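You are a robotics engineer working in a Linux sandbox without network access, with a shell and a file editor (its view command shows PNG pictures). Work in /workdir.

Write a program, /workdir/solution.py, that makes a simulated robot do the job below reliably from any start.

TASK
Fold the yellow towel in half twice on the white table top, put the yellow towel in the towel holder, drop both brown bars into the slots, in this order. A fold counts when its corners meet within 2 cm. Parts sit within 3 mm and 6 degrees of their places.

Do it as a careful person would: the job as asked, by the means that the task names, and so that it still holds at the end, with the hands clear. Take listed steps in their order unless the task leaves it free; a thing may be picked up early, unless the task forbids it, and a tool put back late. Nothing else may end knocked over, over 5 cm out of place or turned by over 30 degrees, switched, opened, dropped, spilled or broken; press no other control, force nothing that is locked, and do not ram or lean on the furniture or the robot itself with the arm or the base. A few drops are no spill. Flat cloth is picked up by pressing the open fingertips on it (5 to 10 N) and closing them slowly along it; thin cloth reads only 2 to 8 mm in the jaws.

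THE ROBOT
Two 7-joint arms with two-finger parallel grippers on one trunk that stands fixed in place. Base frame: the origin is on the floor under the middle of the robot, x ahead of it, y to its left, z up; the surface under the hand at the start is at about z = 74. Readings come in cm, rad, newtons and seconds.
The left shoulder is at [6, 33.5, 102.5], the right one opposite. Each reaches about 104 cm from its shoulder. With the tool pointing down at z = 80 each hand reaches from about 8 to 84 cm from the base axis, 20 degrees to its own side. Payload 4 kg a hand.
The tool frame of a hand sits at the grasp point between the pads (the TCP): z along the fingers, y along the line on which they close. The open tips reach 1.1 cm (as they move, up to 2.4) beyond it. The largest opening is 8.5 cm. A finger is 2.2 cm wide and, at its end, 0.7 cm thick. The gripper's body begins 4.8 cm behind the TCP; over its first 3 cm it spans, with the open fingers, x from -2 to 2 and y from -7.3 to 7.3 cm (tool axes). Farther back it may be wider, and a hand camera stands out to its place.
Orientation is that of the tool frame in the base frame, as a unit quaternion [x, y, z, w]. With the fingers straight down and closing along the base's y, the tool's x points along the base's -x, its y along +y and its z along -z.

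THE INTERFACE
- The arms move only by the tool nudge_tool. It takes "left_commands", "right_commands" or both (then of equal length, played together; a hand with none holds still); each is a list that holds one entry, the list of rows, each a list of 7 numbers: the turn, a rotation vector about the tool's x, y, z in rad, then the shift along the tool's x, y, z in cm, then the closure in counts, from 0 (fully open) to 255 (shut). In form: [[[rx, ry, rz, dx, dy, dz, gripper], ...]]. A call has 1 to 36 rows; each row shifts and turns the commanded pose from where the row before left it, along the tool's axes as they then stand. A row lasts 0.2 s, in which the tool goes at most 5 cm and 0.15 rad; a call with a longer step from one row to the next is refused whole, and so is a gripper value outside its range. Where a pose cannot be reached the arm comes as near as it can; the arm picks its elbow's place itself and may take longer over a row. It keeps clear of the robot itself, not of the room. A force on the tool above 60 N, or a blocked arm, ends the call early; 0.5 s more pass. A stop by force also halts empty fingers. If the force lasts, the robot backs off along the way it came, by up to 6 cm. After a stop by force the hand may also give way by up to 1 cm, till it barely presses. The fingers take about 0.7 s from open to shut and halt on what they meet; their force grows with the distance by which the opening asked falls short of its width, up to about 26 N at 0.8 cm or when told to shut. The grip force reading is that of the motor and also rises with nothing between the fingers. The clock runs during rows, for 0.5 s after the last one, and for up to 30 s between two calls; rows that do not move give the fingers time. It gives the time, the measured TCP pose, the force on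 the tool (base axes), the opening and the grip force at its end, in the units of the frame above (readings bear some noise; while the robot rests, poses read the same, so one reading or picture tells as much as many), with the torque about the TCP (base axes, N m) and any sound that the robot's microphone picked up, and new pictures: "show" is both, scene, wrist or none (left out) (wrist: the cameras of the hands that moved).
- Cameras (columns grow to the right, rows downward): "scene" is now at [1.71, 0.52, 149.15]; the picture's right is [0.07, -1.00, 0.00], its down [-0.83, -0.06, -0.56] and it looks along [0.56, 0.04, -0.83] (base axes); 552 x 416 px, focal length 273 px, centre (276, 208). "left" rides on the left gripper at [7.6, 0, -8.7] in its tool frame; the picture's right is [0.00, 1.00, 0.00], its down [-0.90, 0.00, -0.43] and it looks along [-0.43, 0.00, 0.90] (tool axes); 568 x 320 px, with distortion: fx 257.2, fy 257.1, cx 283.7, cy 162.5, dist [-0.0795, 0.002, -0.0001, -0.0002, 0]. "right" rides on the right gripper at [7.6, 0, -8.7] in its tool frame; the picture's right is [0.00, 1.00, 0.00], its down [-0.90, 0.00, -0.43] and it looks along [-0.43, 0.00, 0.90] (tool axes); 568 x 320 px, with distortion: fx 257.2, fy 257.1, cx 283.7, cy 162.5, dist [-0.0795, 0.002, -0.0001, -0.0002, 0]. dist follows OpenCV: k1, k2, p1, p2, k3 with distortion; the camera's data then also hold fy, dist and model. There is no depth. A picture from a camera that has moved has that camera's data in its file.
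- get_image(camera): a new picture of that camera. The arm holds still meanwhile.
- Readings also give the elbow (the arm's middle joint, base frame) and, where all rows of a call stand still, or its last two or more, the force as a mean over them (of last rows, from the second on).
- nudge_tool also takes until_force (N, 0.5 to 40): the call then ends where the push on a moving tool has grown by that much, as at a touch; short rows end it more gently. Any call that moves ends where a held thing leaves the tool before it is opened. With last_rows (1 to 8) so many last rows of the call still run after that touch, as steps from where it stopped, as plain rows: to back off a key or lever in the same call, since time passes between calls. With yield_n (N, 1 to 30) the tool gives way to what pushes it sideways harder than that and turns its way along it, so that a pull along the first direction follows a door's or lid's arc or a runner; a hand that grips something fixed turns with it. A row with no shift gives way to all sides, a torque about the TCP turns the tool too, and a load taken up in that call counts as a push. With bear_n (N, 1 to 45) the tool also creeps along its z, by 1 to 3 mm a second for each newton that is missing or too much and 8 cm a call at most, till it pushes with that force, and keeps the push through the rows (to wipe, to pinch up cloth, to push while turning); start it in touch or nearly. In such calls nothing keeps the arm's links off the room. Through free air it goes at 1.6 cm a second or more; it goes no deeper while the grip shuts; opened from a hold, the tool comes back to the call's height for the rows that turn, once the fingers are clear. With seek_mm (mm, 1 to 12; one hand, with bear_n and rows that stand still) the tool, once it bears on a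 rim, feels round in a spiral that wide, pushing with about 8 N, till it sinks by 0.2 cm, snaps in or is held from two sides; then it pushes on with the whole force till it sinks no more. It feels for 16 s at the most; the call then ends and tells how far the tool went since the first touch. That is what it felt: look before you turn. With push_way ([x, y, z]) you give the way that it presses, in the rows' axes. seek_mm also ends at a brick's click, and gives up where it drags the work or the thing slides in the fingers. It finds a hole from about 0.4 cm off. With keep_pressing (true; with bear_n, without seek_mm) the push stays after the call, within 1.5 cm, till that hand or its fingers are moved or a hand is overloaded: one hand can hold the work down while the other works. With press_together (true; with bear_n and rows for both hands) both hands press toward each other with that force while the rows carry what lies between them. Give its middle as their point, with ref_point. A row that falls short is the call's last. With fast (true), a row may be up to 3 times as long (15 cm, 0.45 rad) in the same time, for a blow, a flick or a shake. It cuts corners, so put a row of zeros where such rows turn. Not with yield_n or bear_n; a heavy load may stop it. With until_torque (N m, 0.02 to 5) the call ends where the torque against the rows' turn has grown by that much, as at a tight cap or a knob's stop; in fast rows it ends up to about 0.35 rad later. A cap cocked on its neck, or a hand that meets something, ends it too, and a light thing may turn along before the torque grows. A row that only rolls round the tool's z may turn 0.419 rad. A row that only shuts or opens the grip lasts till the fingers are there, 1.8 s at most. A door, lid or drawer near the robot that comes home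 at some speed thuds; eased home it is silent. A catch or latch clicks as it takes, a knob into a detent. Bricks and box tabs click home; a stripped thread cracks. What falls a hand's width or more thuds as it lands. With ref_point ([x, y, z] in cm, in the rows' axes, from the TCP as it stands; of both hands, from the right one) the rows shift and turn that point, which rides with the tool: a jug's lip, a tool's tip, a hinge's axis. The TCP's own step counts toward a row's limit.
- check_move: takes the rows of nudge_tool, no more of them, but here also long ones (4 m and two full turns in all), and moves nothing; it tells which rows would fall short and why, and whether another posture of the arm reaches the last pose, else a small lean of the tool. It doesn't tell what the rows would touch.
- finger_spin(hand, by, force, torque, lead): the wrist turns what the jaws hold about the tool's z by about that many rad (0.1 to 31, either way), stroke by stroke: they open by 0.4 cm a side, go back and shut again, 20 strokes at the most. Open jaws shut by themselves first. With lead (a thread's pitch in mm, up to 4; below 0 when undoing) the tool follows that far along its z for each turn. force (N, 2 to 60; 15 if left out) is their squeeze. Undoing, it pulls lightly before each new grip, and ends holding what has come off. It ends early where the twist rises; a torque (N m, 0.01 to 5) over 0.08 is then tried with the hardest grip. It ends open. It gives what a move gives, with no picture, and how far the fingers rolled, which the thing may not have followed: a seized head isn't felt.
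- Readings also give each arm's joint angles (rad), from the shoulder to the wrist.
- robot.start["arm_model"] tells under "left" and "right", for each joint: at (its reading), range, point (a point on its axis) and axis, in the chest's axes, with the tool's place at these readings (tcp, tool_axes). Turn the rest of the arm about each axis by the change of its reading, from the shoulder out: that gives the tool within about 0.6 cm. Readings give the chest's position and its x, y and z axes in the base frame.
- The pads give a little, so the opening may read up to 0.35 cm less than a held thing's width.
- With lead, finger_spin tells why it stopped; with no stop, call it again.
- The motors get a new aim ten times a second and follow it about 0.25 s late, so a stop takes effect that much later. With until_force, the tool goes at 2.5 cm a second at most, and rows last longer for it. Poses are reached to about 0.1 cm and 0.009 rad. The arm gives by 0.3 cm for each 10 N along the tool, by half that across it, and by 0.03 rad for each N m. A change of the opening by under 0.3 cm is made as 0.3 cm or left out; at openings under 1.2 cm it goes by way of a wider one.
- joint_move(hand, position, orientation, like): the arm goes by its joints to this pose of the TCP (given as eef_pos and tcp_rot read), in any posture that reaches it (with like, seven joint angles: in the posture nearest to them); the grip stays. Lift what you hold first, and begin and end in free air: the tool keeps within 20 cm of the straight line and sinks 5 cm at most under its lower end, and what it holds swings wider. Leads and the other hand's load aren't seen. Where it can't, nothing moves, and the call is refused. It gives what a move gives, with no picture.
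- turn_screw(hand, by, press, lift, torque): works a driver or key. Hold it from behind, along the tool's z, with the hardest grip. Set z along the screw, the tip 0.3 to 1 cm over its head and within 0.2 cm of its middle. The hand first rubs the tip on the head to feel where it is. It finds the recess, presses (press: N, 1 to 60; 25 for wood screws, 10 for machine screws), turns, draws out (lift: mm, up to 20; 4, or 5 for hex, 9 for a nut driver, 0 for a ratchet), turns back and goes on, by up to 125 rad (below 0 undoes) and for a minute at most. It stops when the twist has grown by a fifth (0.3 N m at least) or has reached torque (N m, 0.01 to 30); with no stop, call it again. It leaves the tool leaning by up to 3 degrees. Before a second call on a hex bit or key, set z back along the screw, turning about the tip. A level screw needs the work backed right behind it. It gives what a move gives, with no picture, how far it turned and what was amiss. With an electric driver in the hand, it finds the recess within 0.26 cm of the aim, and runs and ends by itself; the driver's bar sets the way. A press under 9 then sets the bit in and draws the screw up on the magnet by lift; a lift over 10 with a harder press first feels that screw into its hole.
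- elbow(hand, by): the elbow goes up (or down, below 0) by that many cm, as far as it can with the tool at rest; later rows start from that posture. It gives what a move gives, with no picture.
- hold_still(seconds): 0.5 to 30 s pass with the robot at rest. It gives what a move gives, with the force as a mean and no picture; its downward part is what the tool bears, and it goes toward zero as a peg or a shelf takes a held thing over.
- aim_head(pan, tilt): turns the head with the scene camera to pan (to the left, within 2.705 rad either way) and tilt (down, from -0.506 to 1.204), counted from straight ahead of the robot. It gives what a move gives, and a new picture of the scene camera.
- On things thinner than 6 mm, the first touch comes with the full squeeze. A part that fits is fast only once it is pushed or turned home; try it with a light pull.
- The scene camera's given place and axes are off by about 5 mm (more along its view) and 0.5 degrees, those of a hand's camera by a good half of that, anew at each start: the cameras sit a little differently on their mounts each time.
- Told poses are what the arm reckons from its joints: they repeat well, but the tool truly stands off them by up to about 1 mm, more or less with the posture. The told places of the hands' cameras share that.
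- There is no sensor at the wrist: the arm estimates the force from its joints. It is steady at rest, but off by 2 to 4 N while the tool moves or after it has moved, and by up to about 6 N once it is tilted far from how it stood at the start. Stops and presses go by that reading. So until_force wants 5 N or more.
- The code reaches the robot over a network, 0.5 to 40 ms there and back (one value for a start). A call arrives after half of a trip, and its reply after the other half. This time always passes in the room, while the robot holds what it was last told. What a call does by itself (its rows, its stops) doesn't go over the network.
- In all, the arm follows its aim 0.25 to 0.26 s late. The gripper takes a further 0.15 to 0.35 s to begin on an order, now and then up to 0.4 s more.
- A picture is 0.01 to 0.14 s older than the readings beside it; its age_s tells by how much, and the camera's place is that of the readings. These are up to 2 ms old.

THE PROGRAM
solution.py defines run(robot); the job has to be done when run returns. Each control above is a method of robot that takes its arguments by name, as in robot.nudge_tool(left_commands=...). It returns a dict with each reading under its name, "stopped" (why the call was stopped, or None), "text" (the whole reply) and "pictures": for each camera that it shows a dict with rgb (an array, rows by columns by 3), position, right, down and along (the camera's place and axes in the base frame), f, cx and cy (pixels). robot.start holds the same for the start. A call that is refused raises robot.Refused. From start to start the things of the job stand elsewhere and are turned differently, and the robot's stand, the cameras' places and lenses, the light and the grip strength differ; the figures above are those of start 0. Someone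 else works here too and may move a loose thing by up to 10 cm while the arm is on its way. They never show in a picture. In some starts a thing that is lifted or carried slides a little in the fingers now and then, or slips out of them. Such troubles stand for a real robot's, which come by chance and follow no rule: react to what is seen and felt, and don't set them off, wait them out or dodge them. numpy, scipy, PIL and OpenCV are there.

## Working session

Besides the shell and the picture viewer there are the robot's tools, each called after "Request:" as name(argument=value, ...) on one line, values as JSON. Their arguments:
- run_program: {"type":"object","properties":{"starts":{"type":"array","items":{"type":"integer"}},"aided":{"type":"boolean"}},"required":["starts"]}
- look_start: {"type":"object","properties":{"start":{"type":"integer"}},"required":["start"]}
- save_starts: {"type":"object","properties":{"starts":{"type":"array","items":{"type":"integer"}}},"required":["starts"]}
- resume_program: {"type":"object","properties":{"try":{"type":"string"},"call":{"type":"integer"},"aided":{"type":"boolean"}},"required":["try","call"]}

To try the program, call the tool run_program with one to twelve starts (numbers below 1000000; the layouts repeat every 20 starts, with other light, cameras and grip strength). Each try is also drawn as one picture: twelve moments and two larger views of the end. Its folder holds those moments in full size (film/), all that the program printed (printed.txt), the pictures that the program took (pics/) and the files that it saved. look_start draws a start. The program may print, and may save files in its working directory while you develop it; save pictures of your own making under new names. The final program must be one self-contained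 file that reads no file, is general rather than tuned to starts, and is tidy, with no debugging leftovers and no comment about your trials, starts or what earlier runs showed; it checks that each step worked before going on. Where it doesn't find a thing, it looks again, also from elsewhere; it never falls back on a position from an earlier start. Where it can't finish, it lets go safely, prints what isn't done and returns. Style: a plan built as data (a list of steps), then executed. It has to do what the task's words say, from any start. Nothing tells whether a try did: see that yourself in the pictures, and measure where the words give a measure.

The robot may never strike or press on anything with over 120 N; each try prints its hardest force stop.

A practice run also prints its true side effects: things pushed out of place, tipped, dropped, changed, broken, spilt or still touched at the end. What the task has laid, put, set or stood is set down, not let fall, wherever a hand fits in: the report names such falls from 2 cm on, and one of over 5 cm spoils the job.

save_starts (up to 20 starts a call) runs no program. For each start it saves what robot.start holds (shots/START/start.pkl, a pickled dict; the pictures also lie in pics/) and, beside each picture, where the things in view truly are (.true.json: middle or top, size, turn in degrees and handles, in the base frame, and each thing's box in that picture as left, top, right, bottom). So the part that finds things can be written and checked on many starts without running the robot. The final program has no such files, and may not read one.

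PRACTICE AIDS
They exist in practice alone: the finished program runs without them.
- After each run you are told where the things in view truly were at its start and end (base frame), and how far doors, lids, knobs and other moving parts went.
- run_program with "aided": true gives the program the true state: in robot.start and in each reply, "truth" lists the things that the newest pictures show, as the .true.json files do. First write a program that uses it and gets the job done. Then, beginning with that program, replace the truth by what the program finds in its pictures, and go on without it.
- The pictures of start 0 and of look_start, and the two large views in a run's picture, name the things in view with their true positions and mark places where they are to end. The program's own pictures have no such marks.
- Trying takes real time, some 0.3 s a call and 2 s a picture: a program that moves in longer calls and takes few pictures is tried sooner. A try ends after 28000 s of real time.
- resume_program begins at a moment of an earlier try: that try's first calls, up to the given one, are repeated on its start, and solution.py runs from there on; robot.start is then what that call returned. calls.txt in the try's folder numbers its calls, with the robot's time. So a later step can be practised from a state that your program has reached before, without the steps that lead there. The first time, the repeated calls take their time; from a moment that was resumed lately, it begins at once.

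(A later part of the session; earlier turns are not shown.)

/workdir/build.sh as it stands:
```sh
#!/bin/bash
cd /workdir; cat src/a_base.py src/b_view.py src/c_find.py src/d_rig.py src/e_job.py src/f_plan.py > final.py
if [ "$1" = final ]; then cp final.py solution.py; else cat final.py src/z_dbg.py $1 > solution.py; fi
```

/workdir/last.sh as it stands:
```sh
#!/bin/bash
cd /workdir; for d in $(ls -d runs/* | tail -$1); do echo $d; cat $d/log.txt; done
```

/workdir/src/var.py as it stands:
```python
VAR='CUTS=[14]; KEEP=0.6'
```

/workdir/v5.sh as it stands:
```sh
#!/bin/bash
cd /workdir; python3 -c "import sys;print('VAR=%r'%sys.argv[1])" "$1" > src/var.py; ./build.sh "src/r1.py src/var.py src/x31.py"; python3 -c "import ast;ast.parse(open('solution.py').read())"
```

```bash
cd /workdir && cat src/e_job.py
```

```text
# ---------------------------------------------------------------- what is known of the table

CALIBRATION_LOOKS = [(-7, -6, 19, 30), (0, -6, 15, 90), (7, -3, 19, 180), (8, -28, 21, 180)]


class Job:
    """The robot and the latest knowledge of where things are."""

    def __init__(self, robot):
        self.rig = Rig(robot)
        self.holder = None      # its Place
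        self.bench = None       # a free spot on the table that both hands reach
        self.towel = None       # its middle
        self.filled = set()     # the sides, 1 (far) or -1 (near), whose slots hold a bar
        self.astray = []        # Places of bars that lie on the holder outside the slots

    def near_holder(self, dx, dy, z):
        return at(self.holder.middle + turn(Z * self.holder.angle) @ [dx, dy, 0], z)

    def park_right(self):
        self.rig.seat("right", np.array([36.0, -58.0, 100.0]), -QUARTER)

    def park_left(self):
        self.rig.seat("left", np.array([38.0, 24.0, 112.0]), QUARTER)

    def scene_views(self):
        """The scene camera's picture, then more of them with the arms out of the way and the head turned."""
        yield self.rig.look("scene")
        self.park_right()
        self.park_left()
        for pan in (0.45, -0.45, 0.0):
            self.rig.robot.aim_head(pan=pan, tilt=1.0)
            yield self.rig.look("scene")

    def let_go(self):
        """Lowers what the hands hold, opens them and lifts them clear."""
        rig = self.rig
        holding = [hand for hand in HANDS if 0.12 < rig.gap(hand) < BAR_WIDTH + 0.6]
        if holding:
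            rig.shift(holding, Z * (TABLE + 0.6 - min(rig.tip(hand)[2] for hand in holding)), 0, 1.0, until_force=7)
            rig.fingers(holding, [2.6, 4.0])
        for hand in HANDS:
            if (rise := TABLE + 18 - rig.tip(hand)[2]) > 1:
                rig.fingers([hand], [4.0])
                rig.shift([hand], rise * (Z + 0.2 * way(heading(SHOULDER[hand] - rig.tip(hand)))), 4.0)


def look_at_holder(job):
    """Measures the holder's place from above, searching for it if need be; returns the view."""
    def guesses():
        if job.holder:
            yield job.holder
        yield from filter(None, (spot_holder(view, (50, 25), 25) for view in job.scene_views()))

    for job.holder in guesses():
        for height in (18, 24):
            job.rig.seat("left", job.near_holder(0, -7, TABLE + height), job.holder.angle + QUARTER)
            view = job.rig.look("left")
            if place := measure_holder(view, job.holder):
                job.holder = place
                return view
    raise Trouble("the holder was not found")


def surveyed(job):
    return job.bench is not None


def survey(job):
    """Finds the holder and calibrates the left hand's camera on it."""
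    rig = job.rig
    job.park_right()
    look_at_holder(job)
    views = []
    for dx, dy, height, yaw in CALIBRATION_LOOKS:
        rig.move({"left": tip_pose("left", job.near_holder(dx, dy, TABLE + height), np.radians(yaw), OPEN)})
        views.append(rig.look("left"))
    place, mount = fit_holder(views, job.holder, calibrate=True)
    require(place and (abs(mount) < 5 * MOUNT_PLAY).all(), "the looks at the holder do not agree")
    job.holder, rig.mounts["left"] = place, mount
    job.bench = at(place.middle + [np.clip(50 - place.middle[0], -1.5, 7), -30.5, 0], TABLE)


# ---------------------------------------------------------------- the towel

class Grip(namedtuple("Grip", "spans yaws")):
    """Both hands on one line across the towel, at `spans` from its middle, jaws square to the line."""

    def tips(self, line):
        return {hand: line.middle + span * way(line.angle) for hand, span in zip(HANDS, self.spans)}

    def poses(self, line, z, gap=0.0, tilts=(0, 0), toward=X, level=False, splays=(0, 0)):
        leans = zip(np.outer(np.radians(tilts), np.cross(Z, toward)), np.radians(splays))
        return {hand: tip_pose(hand, at(tip, z), line.angle + yaw, gap, tilt, level, splay)
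                for (hand, tip), yaw, (tilt, splay) in zip(self.tips(line).items(), self.yaws, leans)}


# How a hanging towel is laid: its size along the way; how far behind the fingertips its hem ends; their course as
# (run, height), which lands the hem, unrolls the rest and pulls the plies straight; the hands' tilts in degrees at the
# beginning and at the end; the opening that lets go; and the hands' splays in degrees, which draw the hem taut as
# it lands, so that no corner sticks out and gets tucked under.
Lay = namedtuple("Lay", "length hang course tilts_first tilts_last release splays", defaults=[(0, 0)])

TOWEL_SIZES = [(TOWEL_WIDTH, TOWEL_LENGTH), (TOWEL_LENGTH / 2, TOWEL_WIDTH), (TOWEL_LENGTH / 2, TOWEL_WIDTH / 2)]
CLOSING_STEP, SWEEPING_STEP = 0.6, 0.225
HEM_DISTANCE = 10.25    # of the folded towel's middle

FIRST_GRIP = Grip((12.95, -13.7), (np.pi, -np.pi))
FIRST_GAP, FIRST_PRESS = 4.2, 7
FIRST_COURSE = [(0, 21.3), (4.5, 18.3), (20.4, 3.2), (23.9, 3.2), (26.2, 0.9)]
FIRST_LAY = Lay(TOWEL_LENGTH / 2, 19.1, FIRST_COURSE, (0, 0), (10, 10), 3.8)

SECOND_GRIP = Grip((9.1, -9.05), (np.pi, 0.0))
SECOND_GAP, SECOND_PRESS, SECOND_SHIFT = 4.3, 10, -0.12
SECOND_COURSE = [(0, 15.8), (2, 12.8), (7, 12.8), (17.1, 3.2), (18.1, 3.2), (20.4, 0.9), (22.9, 0.9)]
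SECOND_LAY = Lay(TOWEL_WIDTH / 2, 13.1, SECOND_COURSE, (0, 18), (10, 25), 3.8)

CARRY_GRIP = Grip((8.6, -8.6), (np.pi, 0.0))
CARRY_TILTS = (0, 15)
FREE_END = 6.7      # from the resting fingertip to the towel's corners
SPINE_REACH, SPINE_PRESS = 8.5, 14
HOLDER_COURSE = [(0, 7.4), (2, 6.3), (5, 5.3), (7.9, 3.2), (8.2, 3.2), (10.5, 0.9)]
HOLDER_LAY = Lay(TOWEL_WIDTH / 2, 7.5, HOLDER_COURSE, (15, 38), (0, 20), 7.6, (0, 15))
HOLDER_SHIFT = -2.0


def measure_towel(job, folds):
    """The corners of the towel's outline, seen from above; searches for it if need be."""
    def guesses():
        for _ in range(0 if job.towel is None else 3):
            yield job.towel
        for view in job.scene_views():
            if (found := spot_towel(view)) is not None:
                yield found
                yield job.towel

    rig = job.rig
    for guess in guesses():
        rig.seat("right", at(guess - [9, 28, 0], TABLE + 21), 0.0 if folds else -np.pi)
        rig.seat("left", at(guess + [TOWEL_SIZES[folds][0] / 2 - 5, 3, 0], TABLE + 21), np.pi, swivel=SWIVEL_OUT)
        view = rig.look("left")
        corners = towel_corners(view, guess, TABLE + 0.2 * (1 + folds))
        found = spot_towel(view) if corners is None else corners.mean(0)
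        job.towel = guess if found is None else found
        if corners is not None and apart(guess, job.towel) < 4:
            return corners
    raise Trouble("the towel's outline was not seen")


def has_size(corners, folds, tolerance):
    return (abs(side_lengths(corners) - np.tile(TOWEL_SIZES[folds], 2)) < tolerance).all()


def folded(job, folds):
    return has_size(measure_towel(job, folds), folds, 2.0)


def hover(job, poses, corners):
    job.rig.move(poses)
    require(cloth_areas(job.rig.look("left"), corners, 2.0)[1] < 25, "the towel has been moved")


def require_cloth(rig):
    require(all(rig.gap(hand) > 0.1 for hand in HANDS), "a hand does not hold the towel")


def finish_pinch(rig):
    """Eases the press, so that the table's friction does not keep the fingers from shutting."""
    eased_off = {hand: (pose := rig.pose(hand, 0))._replace(point=pose.point + Z * 0.1) for hand in HANDS}
    rig.follow([eased_off] * 6)
    require_cloth(rig)


def pinch(job, grip, line, corners, gap, press):
    """Presses the open fingertips on the cloth to either side of a line and shuts them slowly along it."""
    rig = job.rig
    hover(job, grip.poses(line, TABLE + 10, gap, level=True), corners)
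    rig.move(grip.poses(line, TABLE + 1, gap, level=True), 2.0)
    for _ in range(5):      # a fingertip that lifts off for a moment ends the call
        rig.fingers(HANDS, [gap] * 8, bear_n=press)
        if not rig.fingers(HANDS, [*np.arange(gap - CLOSING_STEP, 1.1, -CLOSING_STEP), 0], bear_n=press):
            break
        gap = min(rig.gap(hand) for hand in HANDS)
    finish_pinch(rig)


def pinch_spine(job, grip, line, corners, reach):
    """Pinches the folded edge: one fingertip rests on the cloth at `line`, the other sweeps the edge up to it."""
    rig = job.rig
    inward = way(line.angle + QUARTER)
    upright = grip.poses(Place(line.middle - inward * reach / 2, line.angle), TABLE + 10, level=True)

    def poses(z, gap):
        result = {}
        for hand, tip in grip.tips(line).items():
            axes = turn(np.cross(inward, Z) * np.arcsin(0.25 / (gap + 0.7))) @ upright[hand].axes
            jaws = axes[:, 1] * np.sign(axes[:, 1] @ inward)
            result[hand] = Pose(at(tip, z) - jaws * gap / 2 - axes[:, 2] * tip_depth(gap), axes, gap)
        return result

    hover(job, poses(TABLE + 10, reach), corners)
    rig.move(poses(TABLE + 1.3, reach), 2.0)
    for _ in range(5):
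        rig.fingers(HANDS, [reach] * 8, bear_n=SPINE_PRESS)
        offsets = {hand: rig.pose(hand, None).point - pose.point for hand, pose in poses(TABLE, reach).items()}
        gaps = [*np.arange(reach, 1.4, -SWEEPING_STEP), 1.3]
        # The fingers lag a row behind their orders, so each row's pose is that for the opening before.
        sweep = [{hand: Pose(p.point + offsets[hand], p.axes, order) for hand, p in poses(TABLE, gap).items()}
                 for gap, order in zip(gaps + [1.0] * 3, gaps[1:] + [0] * 4)]
        if not rig.follow(sweep, bear_n=SPINE_PRESS) or (reach := min(rig.gap(hand) for hand in HANDS)) < 1.3:
            break
    finish_pinch(rig)


def lift(rig, grip, line, height, tilts=(0, 0), toward=X):
    """Lifts the pinched towel, the hands tilting as they rise; returns the line that the fingertips are on."""
    first = min(rig.tip(hand)[2] for hand in HANDS)
    rig.follow([grip.poses(line, blend(first, TABLE + 0.2 + height, s), tilts=np.multiply(tilts, s), toward=toward)
                for s in steps(int(3 + height / 2.5))])
    require_cloth(rig)
    return Place(at(line.middle, TABLE + 0.2 + height), line.angle)


def lay_path(lay, goal, toward):
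    """The fingertips' places along the course, each with the share of it that lies behind."""
    runs, heights = np.transpose(lay.course)
    start = goal + toward * (lay.hang - lay.length / 2 - runs[-1])
    return [(start + toward * run + Z * np.interp(run, runs, heights), run / runs[-1])
            for run in np.unique(np.r_[np.linspace(0, runs[-1], int(runs[-1] / 0.9)), runs].round(2))]


def swing(rig, grip, line, goal, tilts_from, tilts_to, toward):
    """Carries the hanging towel, at its height, to another line."""
    z = line.middle[2]
    rig.follow([grip.poses(Place(blend(line.middle, goal.middle, s), blend(line.angle, goal.angle, s)), z,
                           tilts=blend(np.array(tilts_from), np.array(tilts_to), s), toward=toward) for s in eased(18)])
    require_cloth(rig)
    return Place(at(goal.middle, z), goal.angle)


def release(rig, opening):
    """Opens the jaws without sinking the lower fingertip, and draws them back out of the cloth."""
    poses = {hand: rig.pose(hand, None) for hand in HANDS}

    def row(gap, back):
        return {hand: Pose(point + Z * abs(axes[2, 1]) * (gap - 0.4) / 2 - axes[:, 2] * back, axes, gap)
                for hand, (point, axes, _) in poses.items()}

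    rig.follow([row(gap, 0) for gap in [1.4, *blend(1.4, opening, steps(2)), opening]]
               + [row(opening, back) for back in 5 * steps(5)])
    rig.shift(HANDS, Z * 5, opening)


def lay_down(rig, grip, line, lay, goal, toward):
    """Carries the hanging towel on and lays it flat, with its middle at the goal and its fold foremost."""
    path = lay_path(lay, goal, toward)
    first, last = np.array(lay.tilts_first), np.array(lay.tilts_last)
    line = swing(rig, grip, line, Place(path[0][0], heading(toward) + QUARTER), first, first, toward)
    lead_in = [(blend(line.middle, path[0][0], share), first, share) for share in steps(4)]
    course = [(point, blend(first, last, share ** 2), 1 - share ** 2) for point, share in path]
    rig.follow([grip.poses(Place(point, line.angle), point[2], 0.0, tilts, toward, splays=np.multiply(lay.splays, taut))
                for point, tilts, taut in lead_in + course])
    release(rig, lay.release)


def fold(job, grip, line, lay, goal, toward):
    """Lifts the towel by its pinched middle, so that the halves hang together, and lays them down."""
    job.towel = goal
    line = lift(job.rig, grip, line, lay.hang + 4.7, lay.tilts_first, toward)
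    lay_down(job.rig, grip, line, lay, goal, toward)


def fold_once(job):
    far_left, near_left, near_right, far_right = corners = measure_towel(job, 0)
    require(has_size(corners, 0, 9), "the towel does not lie spread out")
    line = Place(job.towel, heading(far_left - near_left + far_right - near_right))
    pinch(job, FIRST_GRIP, line, corners, FIRST_GAP, FIRST_PRESS)
    fold(job, FIRST_GRIP, line, FIRST_LAY, job.bench, X)


def fold_twice(job):
    _, near_left, near_right, _ = corners = measure_towel(job, 1)
    require(has_size(corners, 1, 5), "the towel does not lie folded once")
    angle = heading(near_left - near_right) - QUARTER
    line = Place((near_left + near_right) / 2 + turn(Z * angle) @ [HEM_DISTANCE, SECOND_SHIFT, 0], angle)
    pinch(job, SECOND_GRIP, line, corners, SECOND_GAP, SECOND_PRESS)
    fold(job, SECOND_GRIP, line, SECOND_LAY, job.bench, -Y)


def stowed(job):
    if apart(job.towel, job.holder.middle) > HOLDER_SIZE[1] / 2:
        return False
    job.park_right()
    view = look_at_holder(job)
    rim = np.array([job.near_holder(x * HOLDER_SIZE[0] / 2, y * HOLDER_SIZE[1] / 2, HOLDER_RIM)
                    for x, y in ((1, 1), (-1, 1), (-1, -1), (1, -1))])
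    within, beyond = cloth_areas(view, rim, 0.0)
    return within > np.prod(TOWEL_SIZES[2]) / 3 and beyond < 5


def stow_towel(job):
    rig, grip, lay = job.rig, CARRY_GRIP, HOLDER_LAY
    _, near_left, near_right, far_right = corners = measure_towel(job, 2)
    require(has_size(corners, 2, 5), "the towel does not lie folded twice")
    require(apart(job.towel, job.holder.middle) > 19, "the towel does not lie clear of the holder")
    angle = heading(far_right - near_right)
    line = Place(near_left + unit(near_right - near_left) * FREE_END + way(angle) * HEM_DISTANCE, angle)
    pinch_spine(job, grip, line, corners, SPINE_REACH)
    line = lift(rig, grip, Place(line.middle - way(angle + QUARTER) * 0.5, angle), 18.8, CARRY_TILTS, -Y)
    halfway = Place(blend(line.middle, job.holder.middle, 0.6), job.holder.angle)
    line = swing(rig, grip, line, halfway, CARRY_TILTS, lay.tilts_first, -Y)
    rig.raise_elbow("left")
    for _ in range(3):
        line = swing(rig, grip, line, job.holder, lay.tilts_first, lay.tilts_first, -Y)
        was, job.holder = job.holder, measure_holder(rig.look("left"), job.holder) or job.holder
        if apart(was.middle, job.holder.middle) < 2:
            break
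    job.towel = job.holder.middle
    lay_down(rig, grip, line, lay, job.near_holder(0, HOLDER_SHIFT, HOLDER_FLOOR), way(job.holder.angle - QUARTER))


# ---------------------------------------------------------------- the bars

BAR_OPENING = 4.2
BAR_GRIP_HEIGHT = 0.4       # of the fingertips over the bar's underside
TABLE_CLEARANCE = 3.2       # of a carried bar's underside
SLOT_CLEARANCE = SLOT_TOP - SLOT_BOTTOM + 1.6
SIDES = (1, -1)
LEFT_REACH = 62             # from the shoulder, with the hand upright
HANDOVER_YAW = {"left": np.pi, "right": 0.0}
HANDOVER_BACK = 3.5


def bar_pose(hand, bar, rise, gap, back=0.0, aside=0.0):
    """The hand across a bar, `rise` over the height of the grip and `back` from its middle toward the camera."""
    tip = bar.middle + turn(Z * bar.angle) @ [-back, aside, BAR_GRIP_HEIGHT + rise]
    return {hand: tip_pose(hand, tip, bar.angle, gap, level=True)}


def slot_place(job, side):
    return Place(job.near_holder(side * SLOT_OFFSET, 0, SLOT_BOTTOM), job.holder.angle + QUARTER)


def bar_ends(bar):
    along = way(bar.angle) * np.cos(bar.slope) + Z * np.sin(bar.slope)
    return bar.middle + np.outer([1, -1], along) * BAR_LENGTH / 2


def in_slot(job, bar, side):
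    slot = slot_place(job, side)
    errors = (bar_ends(bar) - slot.middle) @ turn(Z * slot.angle)
    return (abs(errors[:, 1:]) < [0.6, 1.1]).all() and abs(errors[:, 0].mean()) < 1.2


def locate_bar(job, hand, bar):
    """Measures the bar that lies about here; returns its place and whether it lies on its side."""
    rig = job.rig
    lowest = np.radians(15 if hand == "left" else -172)
    bar = bar._replace(angle=lowest + (bar.angle - lowest) % np.pi)
    rig.seat(hand, at(bar.middle - way(bar.angle) * 6.5, TABLE + 19), bar.angle)
    for _ in range(4):
        views = []
        for aside in (np.copysign(5, (SHOULDER[hand] - bar.middle) @ way(bar.angle + QUARTER)), 0):
            rig.move(bar_pose(hand, bar, 11, OPEN, back=6.5, aside=aside))
            views.append(rig.look(hand))
        was, (bar, rolled) = bar, measure_bar(views[1], views[0], bar.middle)
        require(abs(bar.middle[2] - TABLE - 4) < 6, "what was seen is no bar")
        if np.linalg.norm(was.middle - bar.middle) < 1.5 and way(was.angle) @ way(bar.angle) > 0.995:
            return (Place(at(bar.middle, TABLE), bar.angle) if lies_flat(bar) else bar), rolled
    raise Trouble("the bar does not lie still")


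def bars_seated(job, count):
    """Looks which slots hold a bar, and notes any bar that lies on the holder outside them."""
    guesses = spot_bars(look_at_holder(job), at(job.holder.middle, SLOT_BOTTOM), 12)
    bars = [locate_bar(job, "left", guess)[0] for guess in guesses]
    job.filled = {side for side in SIDES for bar in bars if in_slot(job, bar, side)}
    job.astray = [bar for bar in bars if not any(in_slot(job, bar, side) for side in SIDES)]
    return len(job.filled) >= count


def nearer_hand(bar):
    return "left" if apart(bar.middle, SHOULDER["left"]) < LEFT_REACH or bar.middle[1] > 0 else "right"


def find_loose_bar(job):
    """The hand for the next bar, the bar's place, and whether it lies on its side."""
    def guesses():
        while job.astray:
            yield job.astray.pop()
        for view in job.scene_views():
            seated = [view.on_plane(view.pixels(slot_place(job, side).middle), TABLE) for side in job.filled]
            for bar in sorted(spot_bars(view, job.bench - Y * 15, 42), key=lambda bar: -bar.middle[1]):
                if all(apart(bar.middle, other) > 5 for other in seated):
                    yield bar

    for guess in guesses():
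        hand = nearer_hand(guess)
        (job.park_right if hand == "left" else job.park_left)()
        try:
            bar, rolled = locate_bar(job, hand, guess)
        except (Trouble, job.rig.robot.Refused):
            continue
        if not any(in_slot(job, bar, side) for side in SIDES):
            return hand, bar, rolled
    raise Trouble("no loose bar was found")


def require_bar(rig, hand):
    require(abs(rig.gap(hand) - BAR_WIDTH) < 0.5, "the bar is not in the fingers")


def settle(rig, goal):
    """Goes to a pose and takes out what error is left."""
    rig.move(goal, 2.0)
    rig.move(goal)


def close_on_bar(rig, hand):
    rig.fingers([hand], [3.0, 2.2, 0, 0])
    require_bar(rig, hand)


def take_bar(job, hand, bar, height, back=0.0):
    """Grips a bar and lifts its underside to a height; returns how far back of its middle it is held."""
    rig = job.rig
    settle(rig, bar_pose(hand, bar, 3, BAR_OPENING, back))
    rig.move(bar_pose(hand, bar, 0, BAR_OPENING, back), 0.5, until_force=10)
    require(rig.tip(hand)[2] < bar.middle[2] + BAR_HEIGHT - 0.7, "the fingers met something")
    close_on_bar(rig, hand)
    held = (bar.middle - rig.tip(hand)) @ way(bar.angle)
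    rig.shift([hand], Z * (height - bar.middle[2]), 0)
    require_bar(rig, hand)
    return held


def set_bar_down(job, hand, goal, back):
    rig = job.rig
    rig.move(bar_pose(hand, goal, TABLE_CLEARANCE, 0, back), 2.0)
    require_bar(rig, hand)
    rig.move(bar_pose(hand, goal, 0.05, 0, back), 0.4, until_force=7)
    rig.fingers([hand], [2.6, BAR_OPENING])
    rig.shift([hand], Z * 14, BAR_OPENING, 2.5)
    job.park_right()
    return goal


def lies_flat(bar):
    return (bar_ends(bar)[:, 2] < TABLE + 1.1).all()


def bring_to_bench(job, hand, bar):
    """Sets a bar down where the left hand reaches it; returns that place."""
    goal = Place(job.bench, np.copysign(QUARTER, SHOULDER[hand][1]))
    droop = abs(np.sin(bar.slope)) * BAR_LENGTH / 2
    height = TABLE + TABLE_CLEARANCE if lies_flat(bar) else max(bar.middle[2], SLOT_TOP) + droop + 1.5
    held = take_bar(job, hand, bar, height)
    job.rig.move(bar_pose(hand, goal, height - TABLE, 0, held), 2.0)
    return set_bar_down(job, hand, goal, held)


def roll_upright(job, giver, bar):
    """Passes a bar that lies on its side to the other hand, the two at a right angle, and sets it on the bench."""
    rig, taker = job.rig, "left" if giver == "right" else "right"
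    places = {hand: Place(job.bench, yaw) for hand, yaw in HANDOVER_YAW.items()}
    axis = job.bench + Z * (TABLE_CLEARANCE + BAR_HEIGHT / 2)

    def leaning(hand, away, gap):
        point, axes, _ = bar_pose(hand, places[hand], TABLE_CLEARANCE + away, gap, HANDOVER_BACK)[hand]
        roll = turn(-X * np.copysign(QUARTER / 2, SHOULDER[hand][1]))
        return {hand: Pose(axis + roll @ (point - axis), roll @ axes, gap)}

    take_bar(job, giver, bar, TABLE + TABLE_CLEARANCE, HANDOVER_BACK)
    rig.move(bar_pose(giver, places[giver], TABLE_CLEARANCE, 0, HANDOVER_BACK), 2.0)
    rig.move(leaning(giver, 0, 0), 2.0)
    rig.seat(taker, at(job.bench + Y * np.copysign(28, SHOULDER[taker][1]), TABLE + 24), HANDOVER_YAW[taker])
    require_bar(rig, giver)
    rig.move(leaning(taker, 9, BAR_OPENING))
    rig.move(leaning(taker, 0, BAR_OPENING), 1.0, until_force=10)
    close_on_bar(rig, taker)
    rig.fingers([giver], [2.6, BAR_OPENING])
    rig.move(leaning(giver, 24, BAR_OPENING), 2.5)
    return set_bar_down(job, taker, places[taker], HANDOVER_BACK)


def stands_still(job, place):
    return place and apart(place.middle, job.holder.middle) < 0.5 and abs(place.angle - job.holder.angle) < 0.02


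def line_up(job, side, held):
    """Holds the bar over its slots. A close look tells if the holder has moved; a look from higher up, where to."""
    rig = job.rig
    for _ in range(5):
        settle(rig, bar_pose("left", slot_place(job, side), SLOT_CLEARANCE, 0, back=held))
        require_bar(rig, "left")
        if stands_still(job, fit_holder([rig.look("left")], job.holder)[0]):
            return
        rig.move(bar_pose("left", slot_place(job, 0), 13, 0, back=7), 2.0)
        place = measure_holder(rig.look("left"), job.holder)
        require(place, "the holder is not where it was seen")
        if stands_still(job, place):
            return
        job.holder = place
    raise Trouble("the holder does not stand still")


def slot_bar(job):
    rig, side = job.rig, max(set(SIDES) - job.filled)
    hand, bar, rolled = find_loose_bar(job)
    for _ in range(3):
        if hand == "left" and lies_flat(bar) and not rolled:
            break
        guess = (roll_upright if rolled and lies_flat(bar) else bring_to_bench)(job, hand, bar)
        hand, (bar, rolled) = "left", locate_bar(job, "left", guess)
    require(lies_flat(bar) and not rolled, "the bar does not lie upright on the table")
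    held = take_bar(job, "left", bar, SLOT_BOTTOM + SLOT_CLEARANCE)
    line_up(job, side, held)
    settle(rig, bar_pose("left", slot_place(job, side), SLOT_CLEARANCE - 0.8, 0, back=held))
    rig.move(bar_pose("left", slot_place(job, side), 0, 0, back=held), 0.25, until_force=5)
    require_bar(rig, "left")
    if rig.tip("left")[2] > SLOT_BOTTOM + BAR_GRIP_HEIGHT + 0.7:
        rig.fingers(["left"], [0] * 3, bear_n=8, seek_mm=4)
    rig.fingers(["left"], [2.6, BAR_OPENING])
    rig.shift(["left"], Z * 10, BAR_OPENING)


def hands_clear(job):
    return all(job.rig.tip(hand)[2] > TABLE + 24 for hand in HANDS)


def clear_hands(job):
    job.park_right()
    job.park_left()
```

```bash
cd /workdir && cat src/d_rig.py && cat src/f_plan.py && cat src/z_dbg.py && cat src/x30.py && cat sum2.sh
```

```text
# ---------------------------------------------------------------- moving the arms

DOWN = np.diag([-1.0, 1.0, -1.0])
SHOULDER = {"left": np.array([6.0, 33.5, 102.5]), "right": np.array([6.0, -33.5, 102.5])}
# The left elbow leans in, away from the wall, except where it must make room for the right arm.
SWIVEL = {"left": np.radians(-22), "right": np.radians(-30)}
SWIVEL_OUT = np.radians(30)
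WRIST_TO_TIP, WRIST_REACH = 33.35, 71.0
OPEN = 8.5


def tip_depth(gap):
    """How far the fingertips reach beyond the TCP at this opening."""
    return 2.4 - 5.715 * (1 - np.sqrt(1 - (gap / 11.43 - 0.1045) ** 2))


def tip_pose(hand, tip, yaw, gap, tilt=np.zeros(3), level=False, splay=0.0):
    """Fingers down with their tips at a point, leaning as far as the reach needs.

    With `level` the hand leans only about the jaws' line, so that both fingertips stay at one height.
    `splay` turns the fingers about that line, toward the side of the camera.
    """
    upright = turn(tilt) @ turn(Z * yaw) @ DOWN @ turn(Y * splay)
    about = unit(np.cross(upright[:, 2], tip - SHOULDER[hand]))
    if level:
        about = upright[:, 1] * np.sign(upright[:, 1] @ about)
    for lean in np.radians(np.arange(0, 60, 0.25)):
        axes = turn(about * lean) @ upright
        if np.linalg.norm(tip - WRIST_TO_TIP * axes[:, 2] - SHOULDER[hand]) <= WRIST_REACH:
            break
    return Pose(tip - axes[:, 2] * tip_depth(gap), axes, gap)


class Arm:
    """The kinematics of one arm, used to choose its posture."""

    def __init__(self, model, chest):
        self.zero, self.limits = np.array(model["at"]), np.array(model["range"])
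        self.pivots, self.tcp = np.array(model["point"]) + chest, np.array(model["tcp"]) + chest
        self.joint_axes, self.tool_axes = np.array(model["axis"]), np.array(model["tool_axes"]).T

    def forward(self, joints):
        """The TCP, the tool's axes and the elbow's swivel about the line from shoulder to wrist."""
        axes, shift, pivots = np.eye(3), np.zeros(3), []
        for axis, pivot, angle in zip(self.joint_axes, self.pivots, joints - self.zero):
            pivots.append(axes @ pivot + shift)
            joint = turn(unit(axis) * angle)
            shift, axes = axes @ (pivot - joint @ pivot) + shift, axes @ joint
        line, elbow = unit(pivots[5] - pivots[1]), pivots[3] - pivots[1]
        left = unit(np.cross(Z, line))
        return axes @ self.tcp + shift, axes @ self.tool_axes, np.arctan2(elbow @ left, elbow @ np.cross(line, left))

    def joints_for(self, pose, swivel, guess):
        def misfit(joints):
            point, axes, now = self.forward(joints)
            return np.r_[point - pose.point, 30 * turn_between(axes, pose.axes), 10 * (now - swivel)]

        low, high = self.limits.T
        return least_squares(misfit, np.clip(guess, low + 0.05, high - 0.05), bounds=(low + 0.01, high - 0.01)).x


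class Rig:
    """The robot's controls, in terms of poses in the base frame."""

    def __init__(self, robot):
        self.robot, self.state = robot, robot.start
        self.arms = {h: Arm(robot.start["arm_model"][h], np.array(robot.start["chest position"])) for h in HANDS}
        self.mounts = {camera: np.zeros(6) for camera in (*HANDS, "scene")}

    def gap(self, hand):
        return self.state[hand + "_finger_gap"]

    def pose(self, hand, gap):
        """Where the hand is now, with this opening."""
        axes = Rotation.from_quat(self.state[hand + "_tcp_rot"]).as_matrix()
        return Pose(np.array(self.state[hand + "_eef_pos"], float), axes, gap)

    def tip(self, hand):
        point, axes, gap = self.pose(hand, self.gap(hand))
        return point + axes[:, 2] * tip_depth(min(gap, OPEN))

    def follow(self, path, stride=3.0, **options):
        """Goes through waypoints, each a dict of hand to Pose, in one row or more to each.

        Returns True if a move by feel ended early.
        """
        now = {hand: self.pose(hand, None) for hand in path[0]}
        rows = []
        for goal in path:
            legs = {h: (goal[h].point - now[h].point, turn_between(now[h].axes, goal[h].axes)) for h in now}
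            longest = max(max(np.linalg.norm(s) / stride, np.linalg.norm(t) / 0.12) for s, t in legs.values())
            count = max(1, int(np.ceil(longest)))
            rows += [{h: Pose(now[h].point + s * share, now[h].axes @ turn(t * share), goal[h].gap)
                      for h, (s, t) in legs.items()} for share in steps(count)]
            now = goal
        for first in range(0, len(rows), 36):
            part = rows[first:first + 36]
            self.state = self.robot.nudge_tool(**{h + "_commands": [self.commands(h, part)] for h in now}, **options)
            stopped = self.state["stopped"]
            if stopped and options:
                return True
            require(not stopped, stopped)
            require(options or all(np.linalg.norm(self.pose(h, None).point - part[-1][h].point) < 1.5 for h in now),
                    "a hand fell short of its pose")
        return False

    def commands(self, hand, rows):
        commands, before = [], self.pose(hand, None)
        for pose in (row[hand] for row in rows):
            closure = np.clip(255 * (1 - pose.gap / OPEN), 0, 255)
            command = np.r_[turn_between(before.axes, pose.axes), (pose.point - before.point) @ before.axes, closure]
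            commands.append(np.round(command, 5).tolist())
            before = pose
        return commands

    def move(self, goal, stride=4.0, **options):
        return self.follow([goal], stride, **options)

    def fingers(self, hands, gaps, **options):
        return self.follow([{hand: self.pose(hand, gap) for hand in hands} for gap in gaps], **options)

    def shift(self, hands, offset, gap, stride=1.5, **options):
        poses = {hand: self.pose(hand, gap) for hand in hands}
        return self.move({hand: p._replace(point=p.point + offset) for hand, p in poses.items()}, stride, **options)

    def seat(self, hand, tip, yaw, gap=OPEN, swivel=None):
        """Goes through free air to a pose, in the posture with the elbow up and the wrist wound to `yaw`."""
        pose = tip_pose(hand, tip, yaw, gap)
        bearing, side = heading(tip - SHOULDER[hand]), np.sign(SHOULDER[hand][1])
        guess = [-side * bearing, 0.8, 0, 1.2, 0, 1.1, np.pi - side * (yaw - bearing)]
        self.state = self.robot.joint_move(
            hand=hand, position=pose.point.tolist(), orientation=Rotation.from_matrix(pose.axes).as_quat().tolist(),
            like=self.arms[hand].joints_for(pose, swivel or SWIVEL[hand], guess).tolist())
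        require(not self.state["stopped"], self.state["stopped"])
        if abs(self.gap(hand) - gap) > 1:
            self.fingers([hand], [gap])

    def raise_elbow(self, hand):
        try:
            self.state = self.robot.elbow(hand=hand, by=15)
        except self.robot.Refused:
            pass

    def look(self, camera):
        self.state = self.robot.hold_still(seconds=0.5)
        return View(self.robot.get_image(camera=camera)["pictures"][camera], self.mounts[camera])



# ---------------------------------------------------------------- the plan

# A step's action is repeated till its check passes, `tries` times at the most.
Step = namedtuple("Step", "name action check tries")

PLAN = [
    Step("find the holder", survey, surveyed, 4),
    Step("fold the towel in half", fold_once, partial(folded, folds=1), 3),
    Step("fold the towel in half again", fold_twice, partial(folded, folds=2), 3),
    Step("put the towel in the holder", stow_towel, stowed, 3),
    Step("set one bar into its slots", slot_bar, partial(bars_seated, count=1), 15),
    Step("set the other bar into its slots", slot_bar, partial(bars_seated, count=2), 15),
    Step("take the hands away", clear_hands, hands_clear, 2),
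]


def guarded(job, name, action):
    """Runs an action; if it gets into trouble, says so and frees the hands."""
    troubles = (Trouble, job.rig.robot.Refused)
    try:
        return action(job)
    except troubles as trouble:
        print(f"{name}: {trouble}")
    with suppress(*troubles):
        job.let_go()
    return None


def attempt(job, step):
    for _ in range(step.tries):
        guarded(job, step.name, step.action)
        if guarded(job, step.name, step.check):
            return True
    return False


def run(robot):
    job = Job(robot)
    for index, step in enumerate(PLAN):
        if not attempt(job, step):
            guarded(job, "take the hands away", clear_hands)
            print("Not done:", "; ".join(later.name for later in PLAN[index:-1]))
            return
    print("Done.")

# ---- debug wrapper
import pickle, sys, traceback
LOG=open('log.txt','w'); HIST=[]; TR={}; NP=[0]; TAG=['']
def log(*a): _print(*a,file=LOG,flush=True)
def f2(v,n=2): return str(np.round(np.array(v,float),n).tolist()).replace(' ','')
class Spy:
    def __init__(s,r): s.r=r; s.start=r.start; s.Refused=r.Refused; s.n=0; s.note(r.start)
    def note(s,r):
        if r.get('pictures') and r.get('truth'):
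            seen={}
            for t in r['truth']:
                if 'centre' in t: seen.setdefault(t['name'],{})[tuple(t['centre'])]=t
            TR.update({k:list(v.values()) for k,v in seen.items()})
    def __getattr__(s,name):
        def call(**k):
            r=getattr(s.r,name)(**k); s.n+=1; s.note(r)
            HIST.append(dict(n=s.n,tag=TAG[0],name=name,kw={a:b for a,b in k.items()},r={a:b for a,b in r.items() if a!='pictures'},pic={c:{a:b for a,b in p.items() if a!='rgb'} for c,p in (r.get('pictures') or {}).items()}))
            if r.get('stopped'): log('   #%d STOP'%s.n,r['stopped'][:110])
            for l in r.get('text','').split('\n'):
                if 'out of reach' in l: log('   #%d'%s.n,l[:150])
            return r
        return call
def wrap(name,after):
    f=globals()[name]
    def g(*a,**k):
        r=f(*a,**k)
        try: after(r,*a,**k)
        except Exception as e: log('   dbg error',name,repr(e))
        return r
    globals()[name]=g
def spread():
    c=np.array(TR['yellow towel'][0]['own_corners']); return c,np.linalg.norm(c[:,None]-c[None],axis=2)
def _towel(r,job,*a):
    c,d=spread(); o=np.array(TR['yellow towel'][0]['corners'])
    log(' #%d towel'%SPY.n,'sides',f2(side_lengths(r),1),'mid-err',f2((r.mean(0)-o.mean(0))[:2],1),'own',f2(c[[3,2,1]]-c[0],1),'F1 %.1f %.1f M %.1f'%(d[0,3],d[1,2],d.max()),'top',TR['yellow towel'][0]['top_z'])
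def _holder(r,job,*a):
    t=TR['towel holder'][0]; r=job.holder
    log(' #%d holder'%SPY.n,f2((r.middle-t['centre'])[:2]),'%.2f'%np.degrees(r.angle),t['yaw'],f2(t['centre'][:2],1))
def _bar(r,job,hand,g):
    b,rolled=r; t=min(TR['holder bar'],key=lambda t:apart(t['centre'],b.middle))
    log(' #%d bar'%SPY.n,hand,f2(np.array(t['centre'])-at(job.holder.middle,0),1),'err',f2(b.middle+Z-t['centre']),'%.1f'%((np.degrees(b.angle)-t['yaw']+90)%180-90),'slope %.0f'%np.degrees(b.slope),'tilt',t['tilt'],'ROLLED'*int(rolled))
def _cloth(r,rig,*a):
    rig.robot.get_image(camera='right'); log('   #%d gaps'%SPY.n,rig.gap('left'),rig.gap('right'),rig.state['left_grasp_force'],rig.state['right_grasp_force'])
def _stowed(r,job):
    c,d=spread(); log(' #%d stowed'%SPY.n,r,'M %.1f'%d.max(),'mid',f2((np.array(TR['yellow towel'][0]['centre'])-TR['towel holder'][0]['centre'])[:2],1),'top',TR['yellow towel'][0]['top_z'])
def _hang(r,rig,*a):
    rig.robot.get_image(camera='right'); c,d=spread(); log('   #%d hang'%SPY.n,f2(c[[3,2,1]]-c[0],1),'gaps',rig.gap('left'),rig.gap('right'),rig.state['left_grasp_force'],rig.state['right_grasp_force'])
wrap('lift',_hang)
wrap('measure_towel',_towel); wrap('look_at_holder',_holder); wrap('line_up',_holder); wrap('locate_bar',_bar); wrap('finish_pinch',_cloth); wrap('stowed',_stowed)
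PLAN=[s._replace(check=stowed) if s.name.startswith('put') else s for s in PLAN]
_run=run; _attempt=attempt
def attempt(job,step):
    TAG[0]=step.name; log('#%d t=%.0f'%(SPY.n,job.rig.state['t']),step.name); ok=_attempt(job,step)
    if step.action is survey and ok: m=job.rig.mounts['left']; log('  mount',f2(np.degrees(m[:3])),f2(m[3:])); _holder(0,job)
    pickle.dump(HIST,open('hist.pkl','wb')); return ok
_print=print
def print(*a): log('  PRINT',*a); _print(*a)
def run(robot):
    global SPY
    SPY=Spy(robot)
    try: _run(SPY)
    except Exception: log(traceback.format_exc()); raise
    finally:
        pickle.dump(HIST,open('hist.pkl','wb'))
        away(robot)
def away(robot):
    try:
        r=Rig(robot); r.state=robot.hold_still(seconds=0.5); r.seat('right',np.array([30,-65.,100]),-QUARTER); r.seat('right',np.array([3,-78.,92]),-QUARTER)
        robot.get_image(camera='right'); robot.aim_head(pan=2.0,tilt=-0.4)
    except Exception as e: log('end',e)
PLAN=PLAN[:4]
_release=release
def release(rig,opening):
    if TAG[0].startswith('put'):
        rig.robot.get_image(camera='right'); c,d=spread(); log('   #%d end'%SPY.n,f2(c[[3,2,1]]-c[0],1))
    _release(rig,opening)
def _fin(r,job):
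    c,d=spread(); log('  final',f2(c[[3,2,1]]-c[0],1))
wrap('stowed',_fin)
PLAN=[s._replace(check=stowed) if s.name.startswith('put') else s for s in PLAN]
def away(robot):
    robot.aim_head(pan=2.0,tilt=-0.4)
#!/bin/bash
cd /workdir; for d in runs/$1_*; do echo -n "${d#runs/} "; grep -E "towel sides|hang|stowed|#[0-9]+ end|final|PRINT.*:|reach" $d/log.txt | grep -v "row 1$" | tail -n +6 | sed -E 's/.*own (\[\[.*\]\]).*/T \1/; s/.*hang (\[\[.*\]\]).*/H \1/; s/.*end (\[\[.*\]\]).*/E \1/;s/.*final (\[\[.*\]\]).*/F \1/; s/.*stowed (\w+) (M [0-9.]+) (mid [^ ]+).*/\1 \2 \3/' | tr '\n' ' '; echo; done
```

```bash
cd /workdir && python3 mkres3.py 124_241:91 124_242:91 124_244:87 124_245:87 111_237:81 111_238:81 > src/r1.py; grep STATES= src/r1.py | tr ')' '\n' | cut -c1-60; grep -n "def spread" -A14 src/*.py | head -40
```

```text
STATES={'124_241:91': (179.5, [0.00386, 0.00336, 0.00098, 0.
, '124_242:91': (174.3, [-0.00083, 0.00606, 0.00029, -0.2726
, '124_244:87': (168.8, [-0.00095, 0.0051, 0.0031, 0.19344, 
, '124_245:87': (168.6, [-0.00318, 0.00243, -0.0049, -0.0231
, '111_237:81': (178.3, [0.00256, 0.00551, -0.00253, -0.0180
, '111_238:81': (181.6, [-0.00949, 0.00771, -0.00213, -0.097
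}
src/z_dbg.py:32:def spread():
src/z_dbg.py-33-    c=np.array(TR['yellow towel'][0]['own_corners']); return c,np.linalg.norm(c[:,None]-c[None],axis=2)
src/z_dbg.py-34-def _towel(r,job,*a):
src/z_dbg.py-35-    c,d=spread(); o=np.array(TR['yellow towel'][0]['corners'])
src/z_dbg.py-36-    log(' #%d towel'%SPY.n,'sides',f2(side_lengths(r),1),'mid-err',f2((r.mean(0)-o.mean(0))[:2],1),'own',f2(c[[3,2,1]]-c[0],1),'F1 %.1f %.1f M %.1f'%(d[0,3],d[1,2],d.max()),'top',TR['yellow towel'][0]['top_z'])
src/z_dbg.py-37-def _holder(r,job,*a):
src/z_dbg.py-38-    t=TR['towel holder'][0]; r=job.holder
src/z_dbg.py-39-    log(' #%d holder'%SPY.n,f2((r.middle-t['centre'])[:2]),'%.2f'%np.degrees(r.angle),t['yaw'],f2(t['centre'][:2],1))
src/z_dbg.py-40-def _bar(r,job,hand,g):
src/z_dbg.py-41-    b,rolled=r; t=min(TR['holder bar'],key=lambda t:apart(t['centre'],b.middle))
src/z_dbg.py-42-    log(' #%d bar'%SPY.n,hand,f2(np.array(t['centre'])-at(job.holder.middle,0),1),'err',f2(b.middle+Z-t['centre']),'%.1f'%((np.degrees(b.angle)-t['yaw']+90)%180-90),'slope %.0f'%np.degrees(b.slope),'tilt',t['tilt'],'ROLLED'*int(rolled))
src/z_dbg.py-43-def _cloth(r,rig,*a):
src/z_dbg.py-44-    rig.robot.get_image(camera='right'); log('   #%d gaps'%SPY.n,rig.gap('left'),rig.gap('right'),rig.state['left_grasp_force'],rig.state['right_grasp_force'])
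src/z_dbg.py-45-def _stowed(r,job):
src/z_dbg.py-46-    c,d=spread(); log(' #%d stowed'%SPY.n,r,'M %.1f'%d.max(),'mid',f2((np.array(TR['yellow towel'][0]['centre'])-TR['towel holder'][0]['centre'])[:2],1),'top',TR['yellow towel'][0]['top_z'])
```

```bash
cd /workdir && ./v5.sh "land(job,'old'); land(job,'shallow',R=[(0,7.2),(6,5.6),(8.2,3.2)]); land(job,'zip',R=[(0,7.9),(4,6.9),(7.9,3.2),(8.2,3.2)],L=[(0,7.2),(1.5,5.7),(4,4.9),(8.2,3.2)]); land(job,'zip30',R=[(0,7.9),(4,6.9),(7.9,3.2),(8.2,3.2)],L=[(0,7.2),(1.5,5.7),(4,4.9),(8.2,3.2)],tilts=(30,38)); land(job,'old2')"
```

```text
(no output)
```

Request:
resume_program(try="111_start237", call=81, aided=true)

```text
start 237: the program ran to its end; ended at 218 s after 31 calls; force stops 0; side effects: yellow towel is still touched; picture: runs/125_start237/film.png
truly, at the start (base frame, cm): yellow towel middle [51.5, -1.2, 74.1], its own corners [[61.2, 22.4, 74.1], [32.8, 15.8, 74.1], [41.8, -24.5, 74.1], [70.4, -18.3, 74.1]], 100% lying open; white table top top [58.5, -21.5, 74.0], turned 90.0 degrees; towel holder top [44.0, 35.5, 74.8], turned 90.0 degrees; holder bar middle [52.3, -28.2, 75.0], turned 177.0 degrees; holder bar middle [44.3, -38.1, 75.0], turned 167.0 degrees; towel holder middle [44.0, 35.5, 77.0], turned -90.0 degrees; teal mailer left inner wall middle [38.5, -43.8, 74.1], turned to 0.0 degrees (shut 90.0, open 0.0); teal mailer left wall top middle [38.5, -46.7, 74.1], turned to 0.0 degrees (shut 90.0, open 0.0); teal mailer left back ear middle [46.4, -50.4, 74.1], turned to 0.0 degrees (shut 90.0, open 0.0); teal mailer left lid wing middle [54.6, -51.6, 74.1], turned to 0.0 degrees (shut 90.0, open 0.0); teal mailer left outer wall middle [38.5, -49.7, 74.1], turned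 to -0.0 degrees (shut 90.0, open 0.0)
truly, at the end (base frame, cm): yellow towel middle [43.7, 40.1, 89.3], its own corners [[33.4, 42.0, 84.5], [34.4, 38.9, 84.5], [33.8, 40.6, 83.8], [33.7, 41.6, 83.9]], 8% lying open; towel holder top [44.0, 35.5, 74.8], turned 90.0 degrees; towel holder middle [44.0, 35.5, 77.0], turned -90.0 degrees
truly, parts that move: teal mailer left inner wall turns from 90 (shut) to 0 (open) degrees: 0 at the start, 0 to 0 on the way, 0 at the end; teal mailer left wall top turns from 90 (shut) to 0 (open) degrees: 0 at the start, 0 to 0 on the way, 0 at the end; teal mailer left back ear turns from 90 (shut) to 0 (open) degrees: 0 at the start, 0 to 0 on the way, 0 at the end; teal mailer left lid wing turns from 90 (shut) to 0 (open) degrees: 0 at the start, 0 to 0 on the way, 0 at the end; teal mailer left outer wall turns from 90 (shut) to 0 (open) degrees: -0 at the start, -0 to -0 on the way, -0 at the end
```

Request:
resume_program(try="111_start238", call=81, aided=true)

```text
start 238: the program ran to its end; ended at 220 s after 31 calls; force stops 0; side effects: yellow towel is still touched; picture: runs/126_start238/film.png
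truly, at the start (base frame, cm): yellow towel middle [38.2, 4.9, 74.1], its own corners [[54.9, 24.1, 74.1], [25.8, 27.1, 74.1], [21.5, -14.0, 74.1], [50.6, -17.4, 74.1]], 100% lying open; white table top top [53.5, -16.5, 74.0], turned 90.0 degrees; towel holder top [39.0, 40.5, 74.8], turned 90.0 degrees; holder bar middle [48.7, -23.0, 75.0], turned 176.0 degrees; holder bar middle [47.7, -30.1, 75.0], turned -177.0 degrees; towel holder middle [39.0, 40.5, 77.0], turned -90.0 degrees; teal mailer left inner wall middle [33.5, -38.8, 74.1], turned to 0.0 degrees (shut 90.0, open 0.0); teal mailer left lid wing middle [49.6, -46.6, 74.1], turned to 0.0 degrees (shut 90.0, open 0.0); teal mailer left back ear middle [41.4, -45.4, 74.1], turned to 0.0 degrees (shut 90.0, open 0.0); teal mailer left wall top middle [33.5, -41.8, 74.1], turned to 0.0 degrees (shut 90.0, open 0.0); teal mailer left outer wall middle [33.5, -44.7, 74.1], turned to -0.0 degrees (shut 90.0, open 0.0)
truly, at the end (base frame, cm): yellow towel middle [38.9, 45.2, 89.2], its own corners [[28.3, 47.7, 85.0], [30.4, 44.3, 84.2], [29.1, 46.5, 83.4], [29.0, 47.0, 83.6]], 9% lying open; towel holder top [39.0, 40.5, 74.8], turned 90.0 degrees; towel holder middle [39.0, 40.5, 77.0], turned -90.0 degrees
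truly, parts that move: teal mailer left inner wall turns from 90 (shut) to 0 (open) degrees: 0 at the start, 0 to 0 on the way, 0 at the end; teal mailer left lid wing turns from 90 (shut) to 0 (open) degrees: 0 at the start, 0 to 0 on the way, 0 at the end; teal mailer left back ear turns from 90 (shut) to 0 (open) degrees: 0 at the start, 0 to 0 on the way, 0 at the end; teal mailer left wall top turns from 90 (shut) to 0 (open) degrees: 0 at the start, 0 to 0 on the way, 0 at the end; teal mailer left outer wall turns from 90 (shut) to 0 (open) degrees: -0 at the start, -0 to -0 on the way, -0 at the end
```

```bash
cd /workdir && ./last.sh 2
```

```text
runs/125_start237
111_237:81
old      hang y [2.0,1.7,1.0,-0.1] z1 -6.3  end [[0.3,0.1],[0.4,-0.2],[1.0,-2.6]] M 2.8 ***
shallow  hang y [2.3,1.3,0.6,-0.6] z1 -6.1  end [[0.3,0.2],[0.4,0.0],[0.2,-1.3]] M 1.5 
zip      hang y [3.5,2.2,0.5,-0.3] z1 -6.3  end [[0.4,0.2],[0.3,-0.1],[0.1,-1.8]] M 2.0 ***
zip30    hang y [2.2,1.9,1.1,-0.4] z1 -6.1  end [[0.3,0.2],[0.1,-0.1],[0.1,-1.7]] M 1.9 ***
old2     hang y [2.1,1.8,1.1,-0.4] z1 -6.2  end [[0.3,0.0],[0.1,-0.2],[0.8,-3.5]] M 3.6 ***
runs/126_start238
111_238:81
old      hang y [2.5,2.2,1.1,-1.8] z1 -6.5  end [[0.8,1.1],[1.0,0.8],[1.9,-1.1]] M 2.5 ***
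shallow  hang y [3.3,2.9,-0.0,-1.3] z1 -5.8  end [[0.7,0.7],[0.8,0.6],[1.8,-1.5]] M 2.5 ***
zip      hang y [2.9,3.0,2.8,-1.9] z1 -5.5  end [[0.6,0.6],[0.6,0.4],[1.5,-1.6]] M 2.8 ***
zip30    hang y [4.5,4.9,4.5,-1.2] z1 -6.0  end [[0.7,0.8],[0.5,0.5],[1.6,-1.8]] M 2.8 ***
old2     hang y [4.9,5.7,5.2,-0.5] z1 -6.2  end [[0.8,1.0],[0.7,0.7],[1.8,-1.9]] M 3.1 ***
```

```bash
cd /workdir && ls runs/126_start238/pics | head -30; cat mont.py; sed -n 1,60p src/a_base.py
```

```text
105_left.json
105_left.png
108_right.json
108_right.png
110_right.json
110_right.png
115_right.json
115_right.png
117_right.json
117_right.png
121_right.json
121_right.png
124_right.json
124_right.png
128_right.json
128_right.png
130_right.json
130_right.png
135_right.json
135_right.png
137_right.json
137_right.png
139_scene.json
139_scene.png
import sys,cv2,numpy as np
out=sys.argv[1]; cols=int(sys.argv[2]); sc=float(sys.argv[3]); fs=sys.argv[4:]
ims=[]
for f in fs:
    im=cv2.imread(f); im=cv2.resize(im,None,fx=sc,fy=sc,interpolation=cv2.INTER_CUBIC if sc>1 else cv2.INTER_AREA)
    cv2.putText(im,f.split('/')[-1],(3,14),0,0.5,(0,0,255),1); ims.append(im)
h=max(i.shape[0] for i in ims); w=max(i.shape[1] for i in ims)
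rows=(len(ims)+cols-1)//cols
M=np.zeros((rows*h,cols*w,3),np.uint8)
for k,i in enumerate(ims): M[k//cols*h:k//cols*h+i.shape[0],k%cols*w:k%cols*w+i.shape[1]]=i
cv2.imwrite(out,M)
"""Folds the yellow towel twice, lays it in the towel holder and sets both bars into the holder's slots.

Lengths are in cm, angles in rad, places in the robot's base frame.
"""
from collections import namedtuple
from contextlib import suppress
from functools import cached_property, partial

import cv2
import numpy as np
from scipy.ndimage import gaussian_filter, gaussian_filter1d, maximum_filter1d
from scipy.optimize import least_squares
from scipy.spatial.transform import Rotation

X, Y, Z = np.eye(3)
QUARTER = np.pi / 2
HANDS = ("left", "right")

TABLE = 74.0
TOWEL_WIDTH, TOWEL_LENGTH = 30.0, 42.0
HOLDER_SIZE = (30.6, 23.6)
HOLDER_FLOOR, HOLDER_RIM, SLOT_BOTTOM, SLOT_TOP = TABLE + 0.8, TABLE + 3.0, TABLE + 4.0, TABLE + 6.0
SLOT_OFFSET = 6.0
BAR_LENGTH, BAR_WIDTH, BAR_HEIGHT = 24.2, 1.8, 2.0

Place = namedtuple("Place", "middle angle slope", defaults=[0.0])
Pose = namedtuple("Pose", "point axes gap")


class Trouble(Exception):
    """Something did not come out as planned."""


def require(condition, complaint):
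    if not condition:
        raise Trouble(complaint)


# ---------------------------------------------------------------- geometry

def unit(v):
    return v / np.linalg.norm(v)


def turn(vector):
    return cv2.Rodrigues(np.asarray(vector, float))[0]


def turn_between(axes, goal):
    return Rotation.from_matrix(axes.T @ goal).as_rotvec()


def way(angle):
    return np.array([np.cos(angle), np.sin(angle), 0.0])


def heading(v):
    return np.arctan2(v[1], v[0])
```

```bash
cd /workdir && python3 mont.py v/a.png 2 1.4 runs/125_start237/pics/1{0,1}*_right.png runs/126_start238/pics/108_right.png runs/126_start238/pics/110_right.png 2>&1; ls runs/125_start237/pics | grep right.png | head -4
```

```text
108_right.png
110_right.png
115_right.png
117_right.png
```

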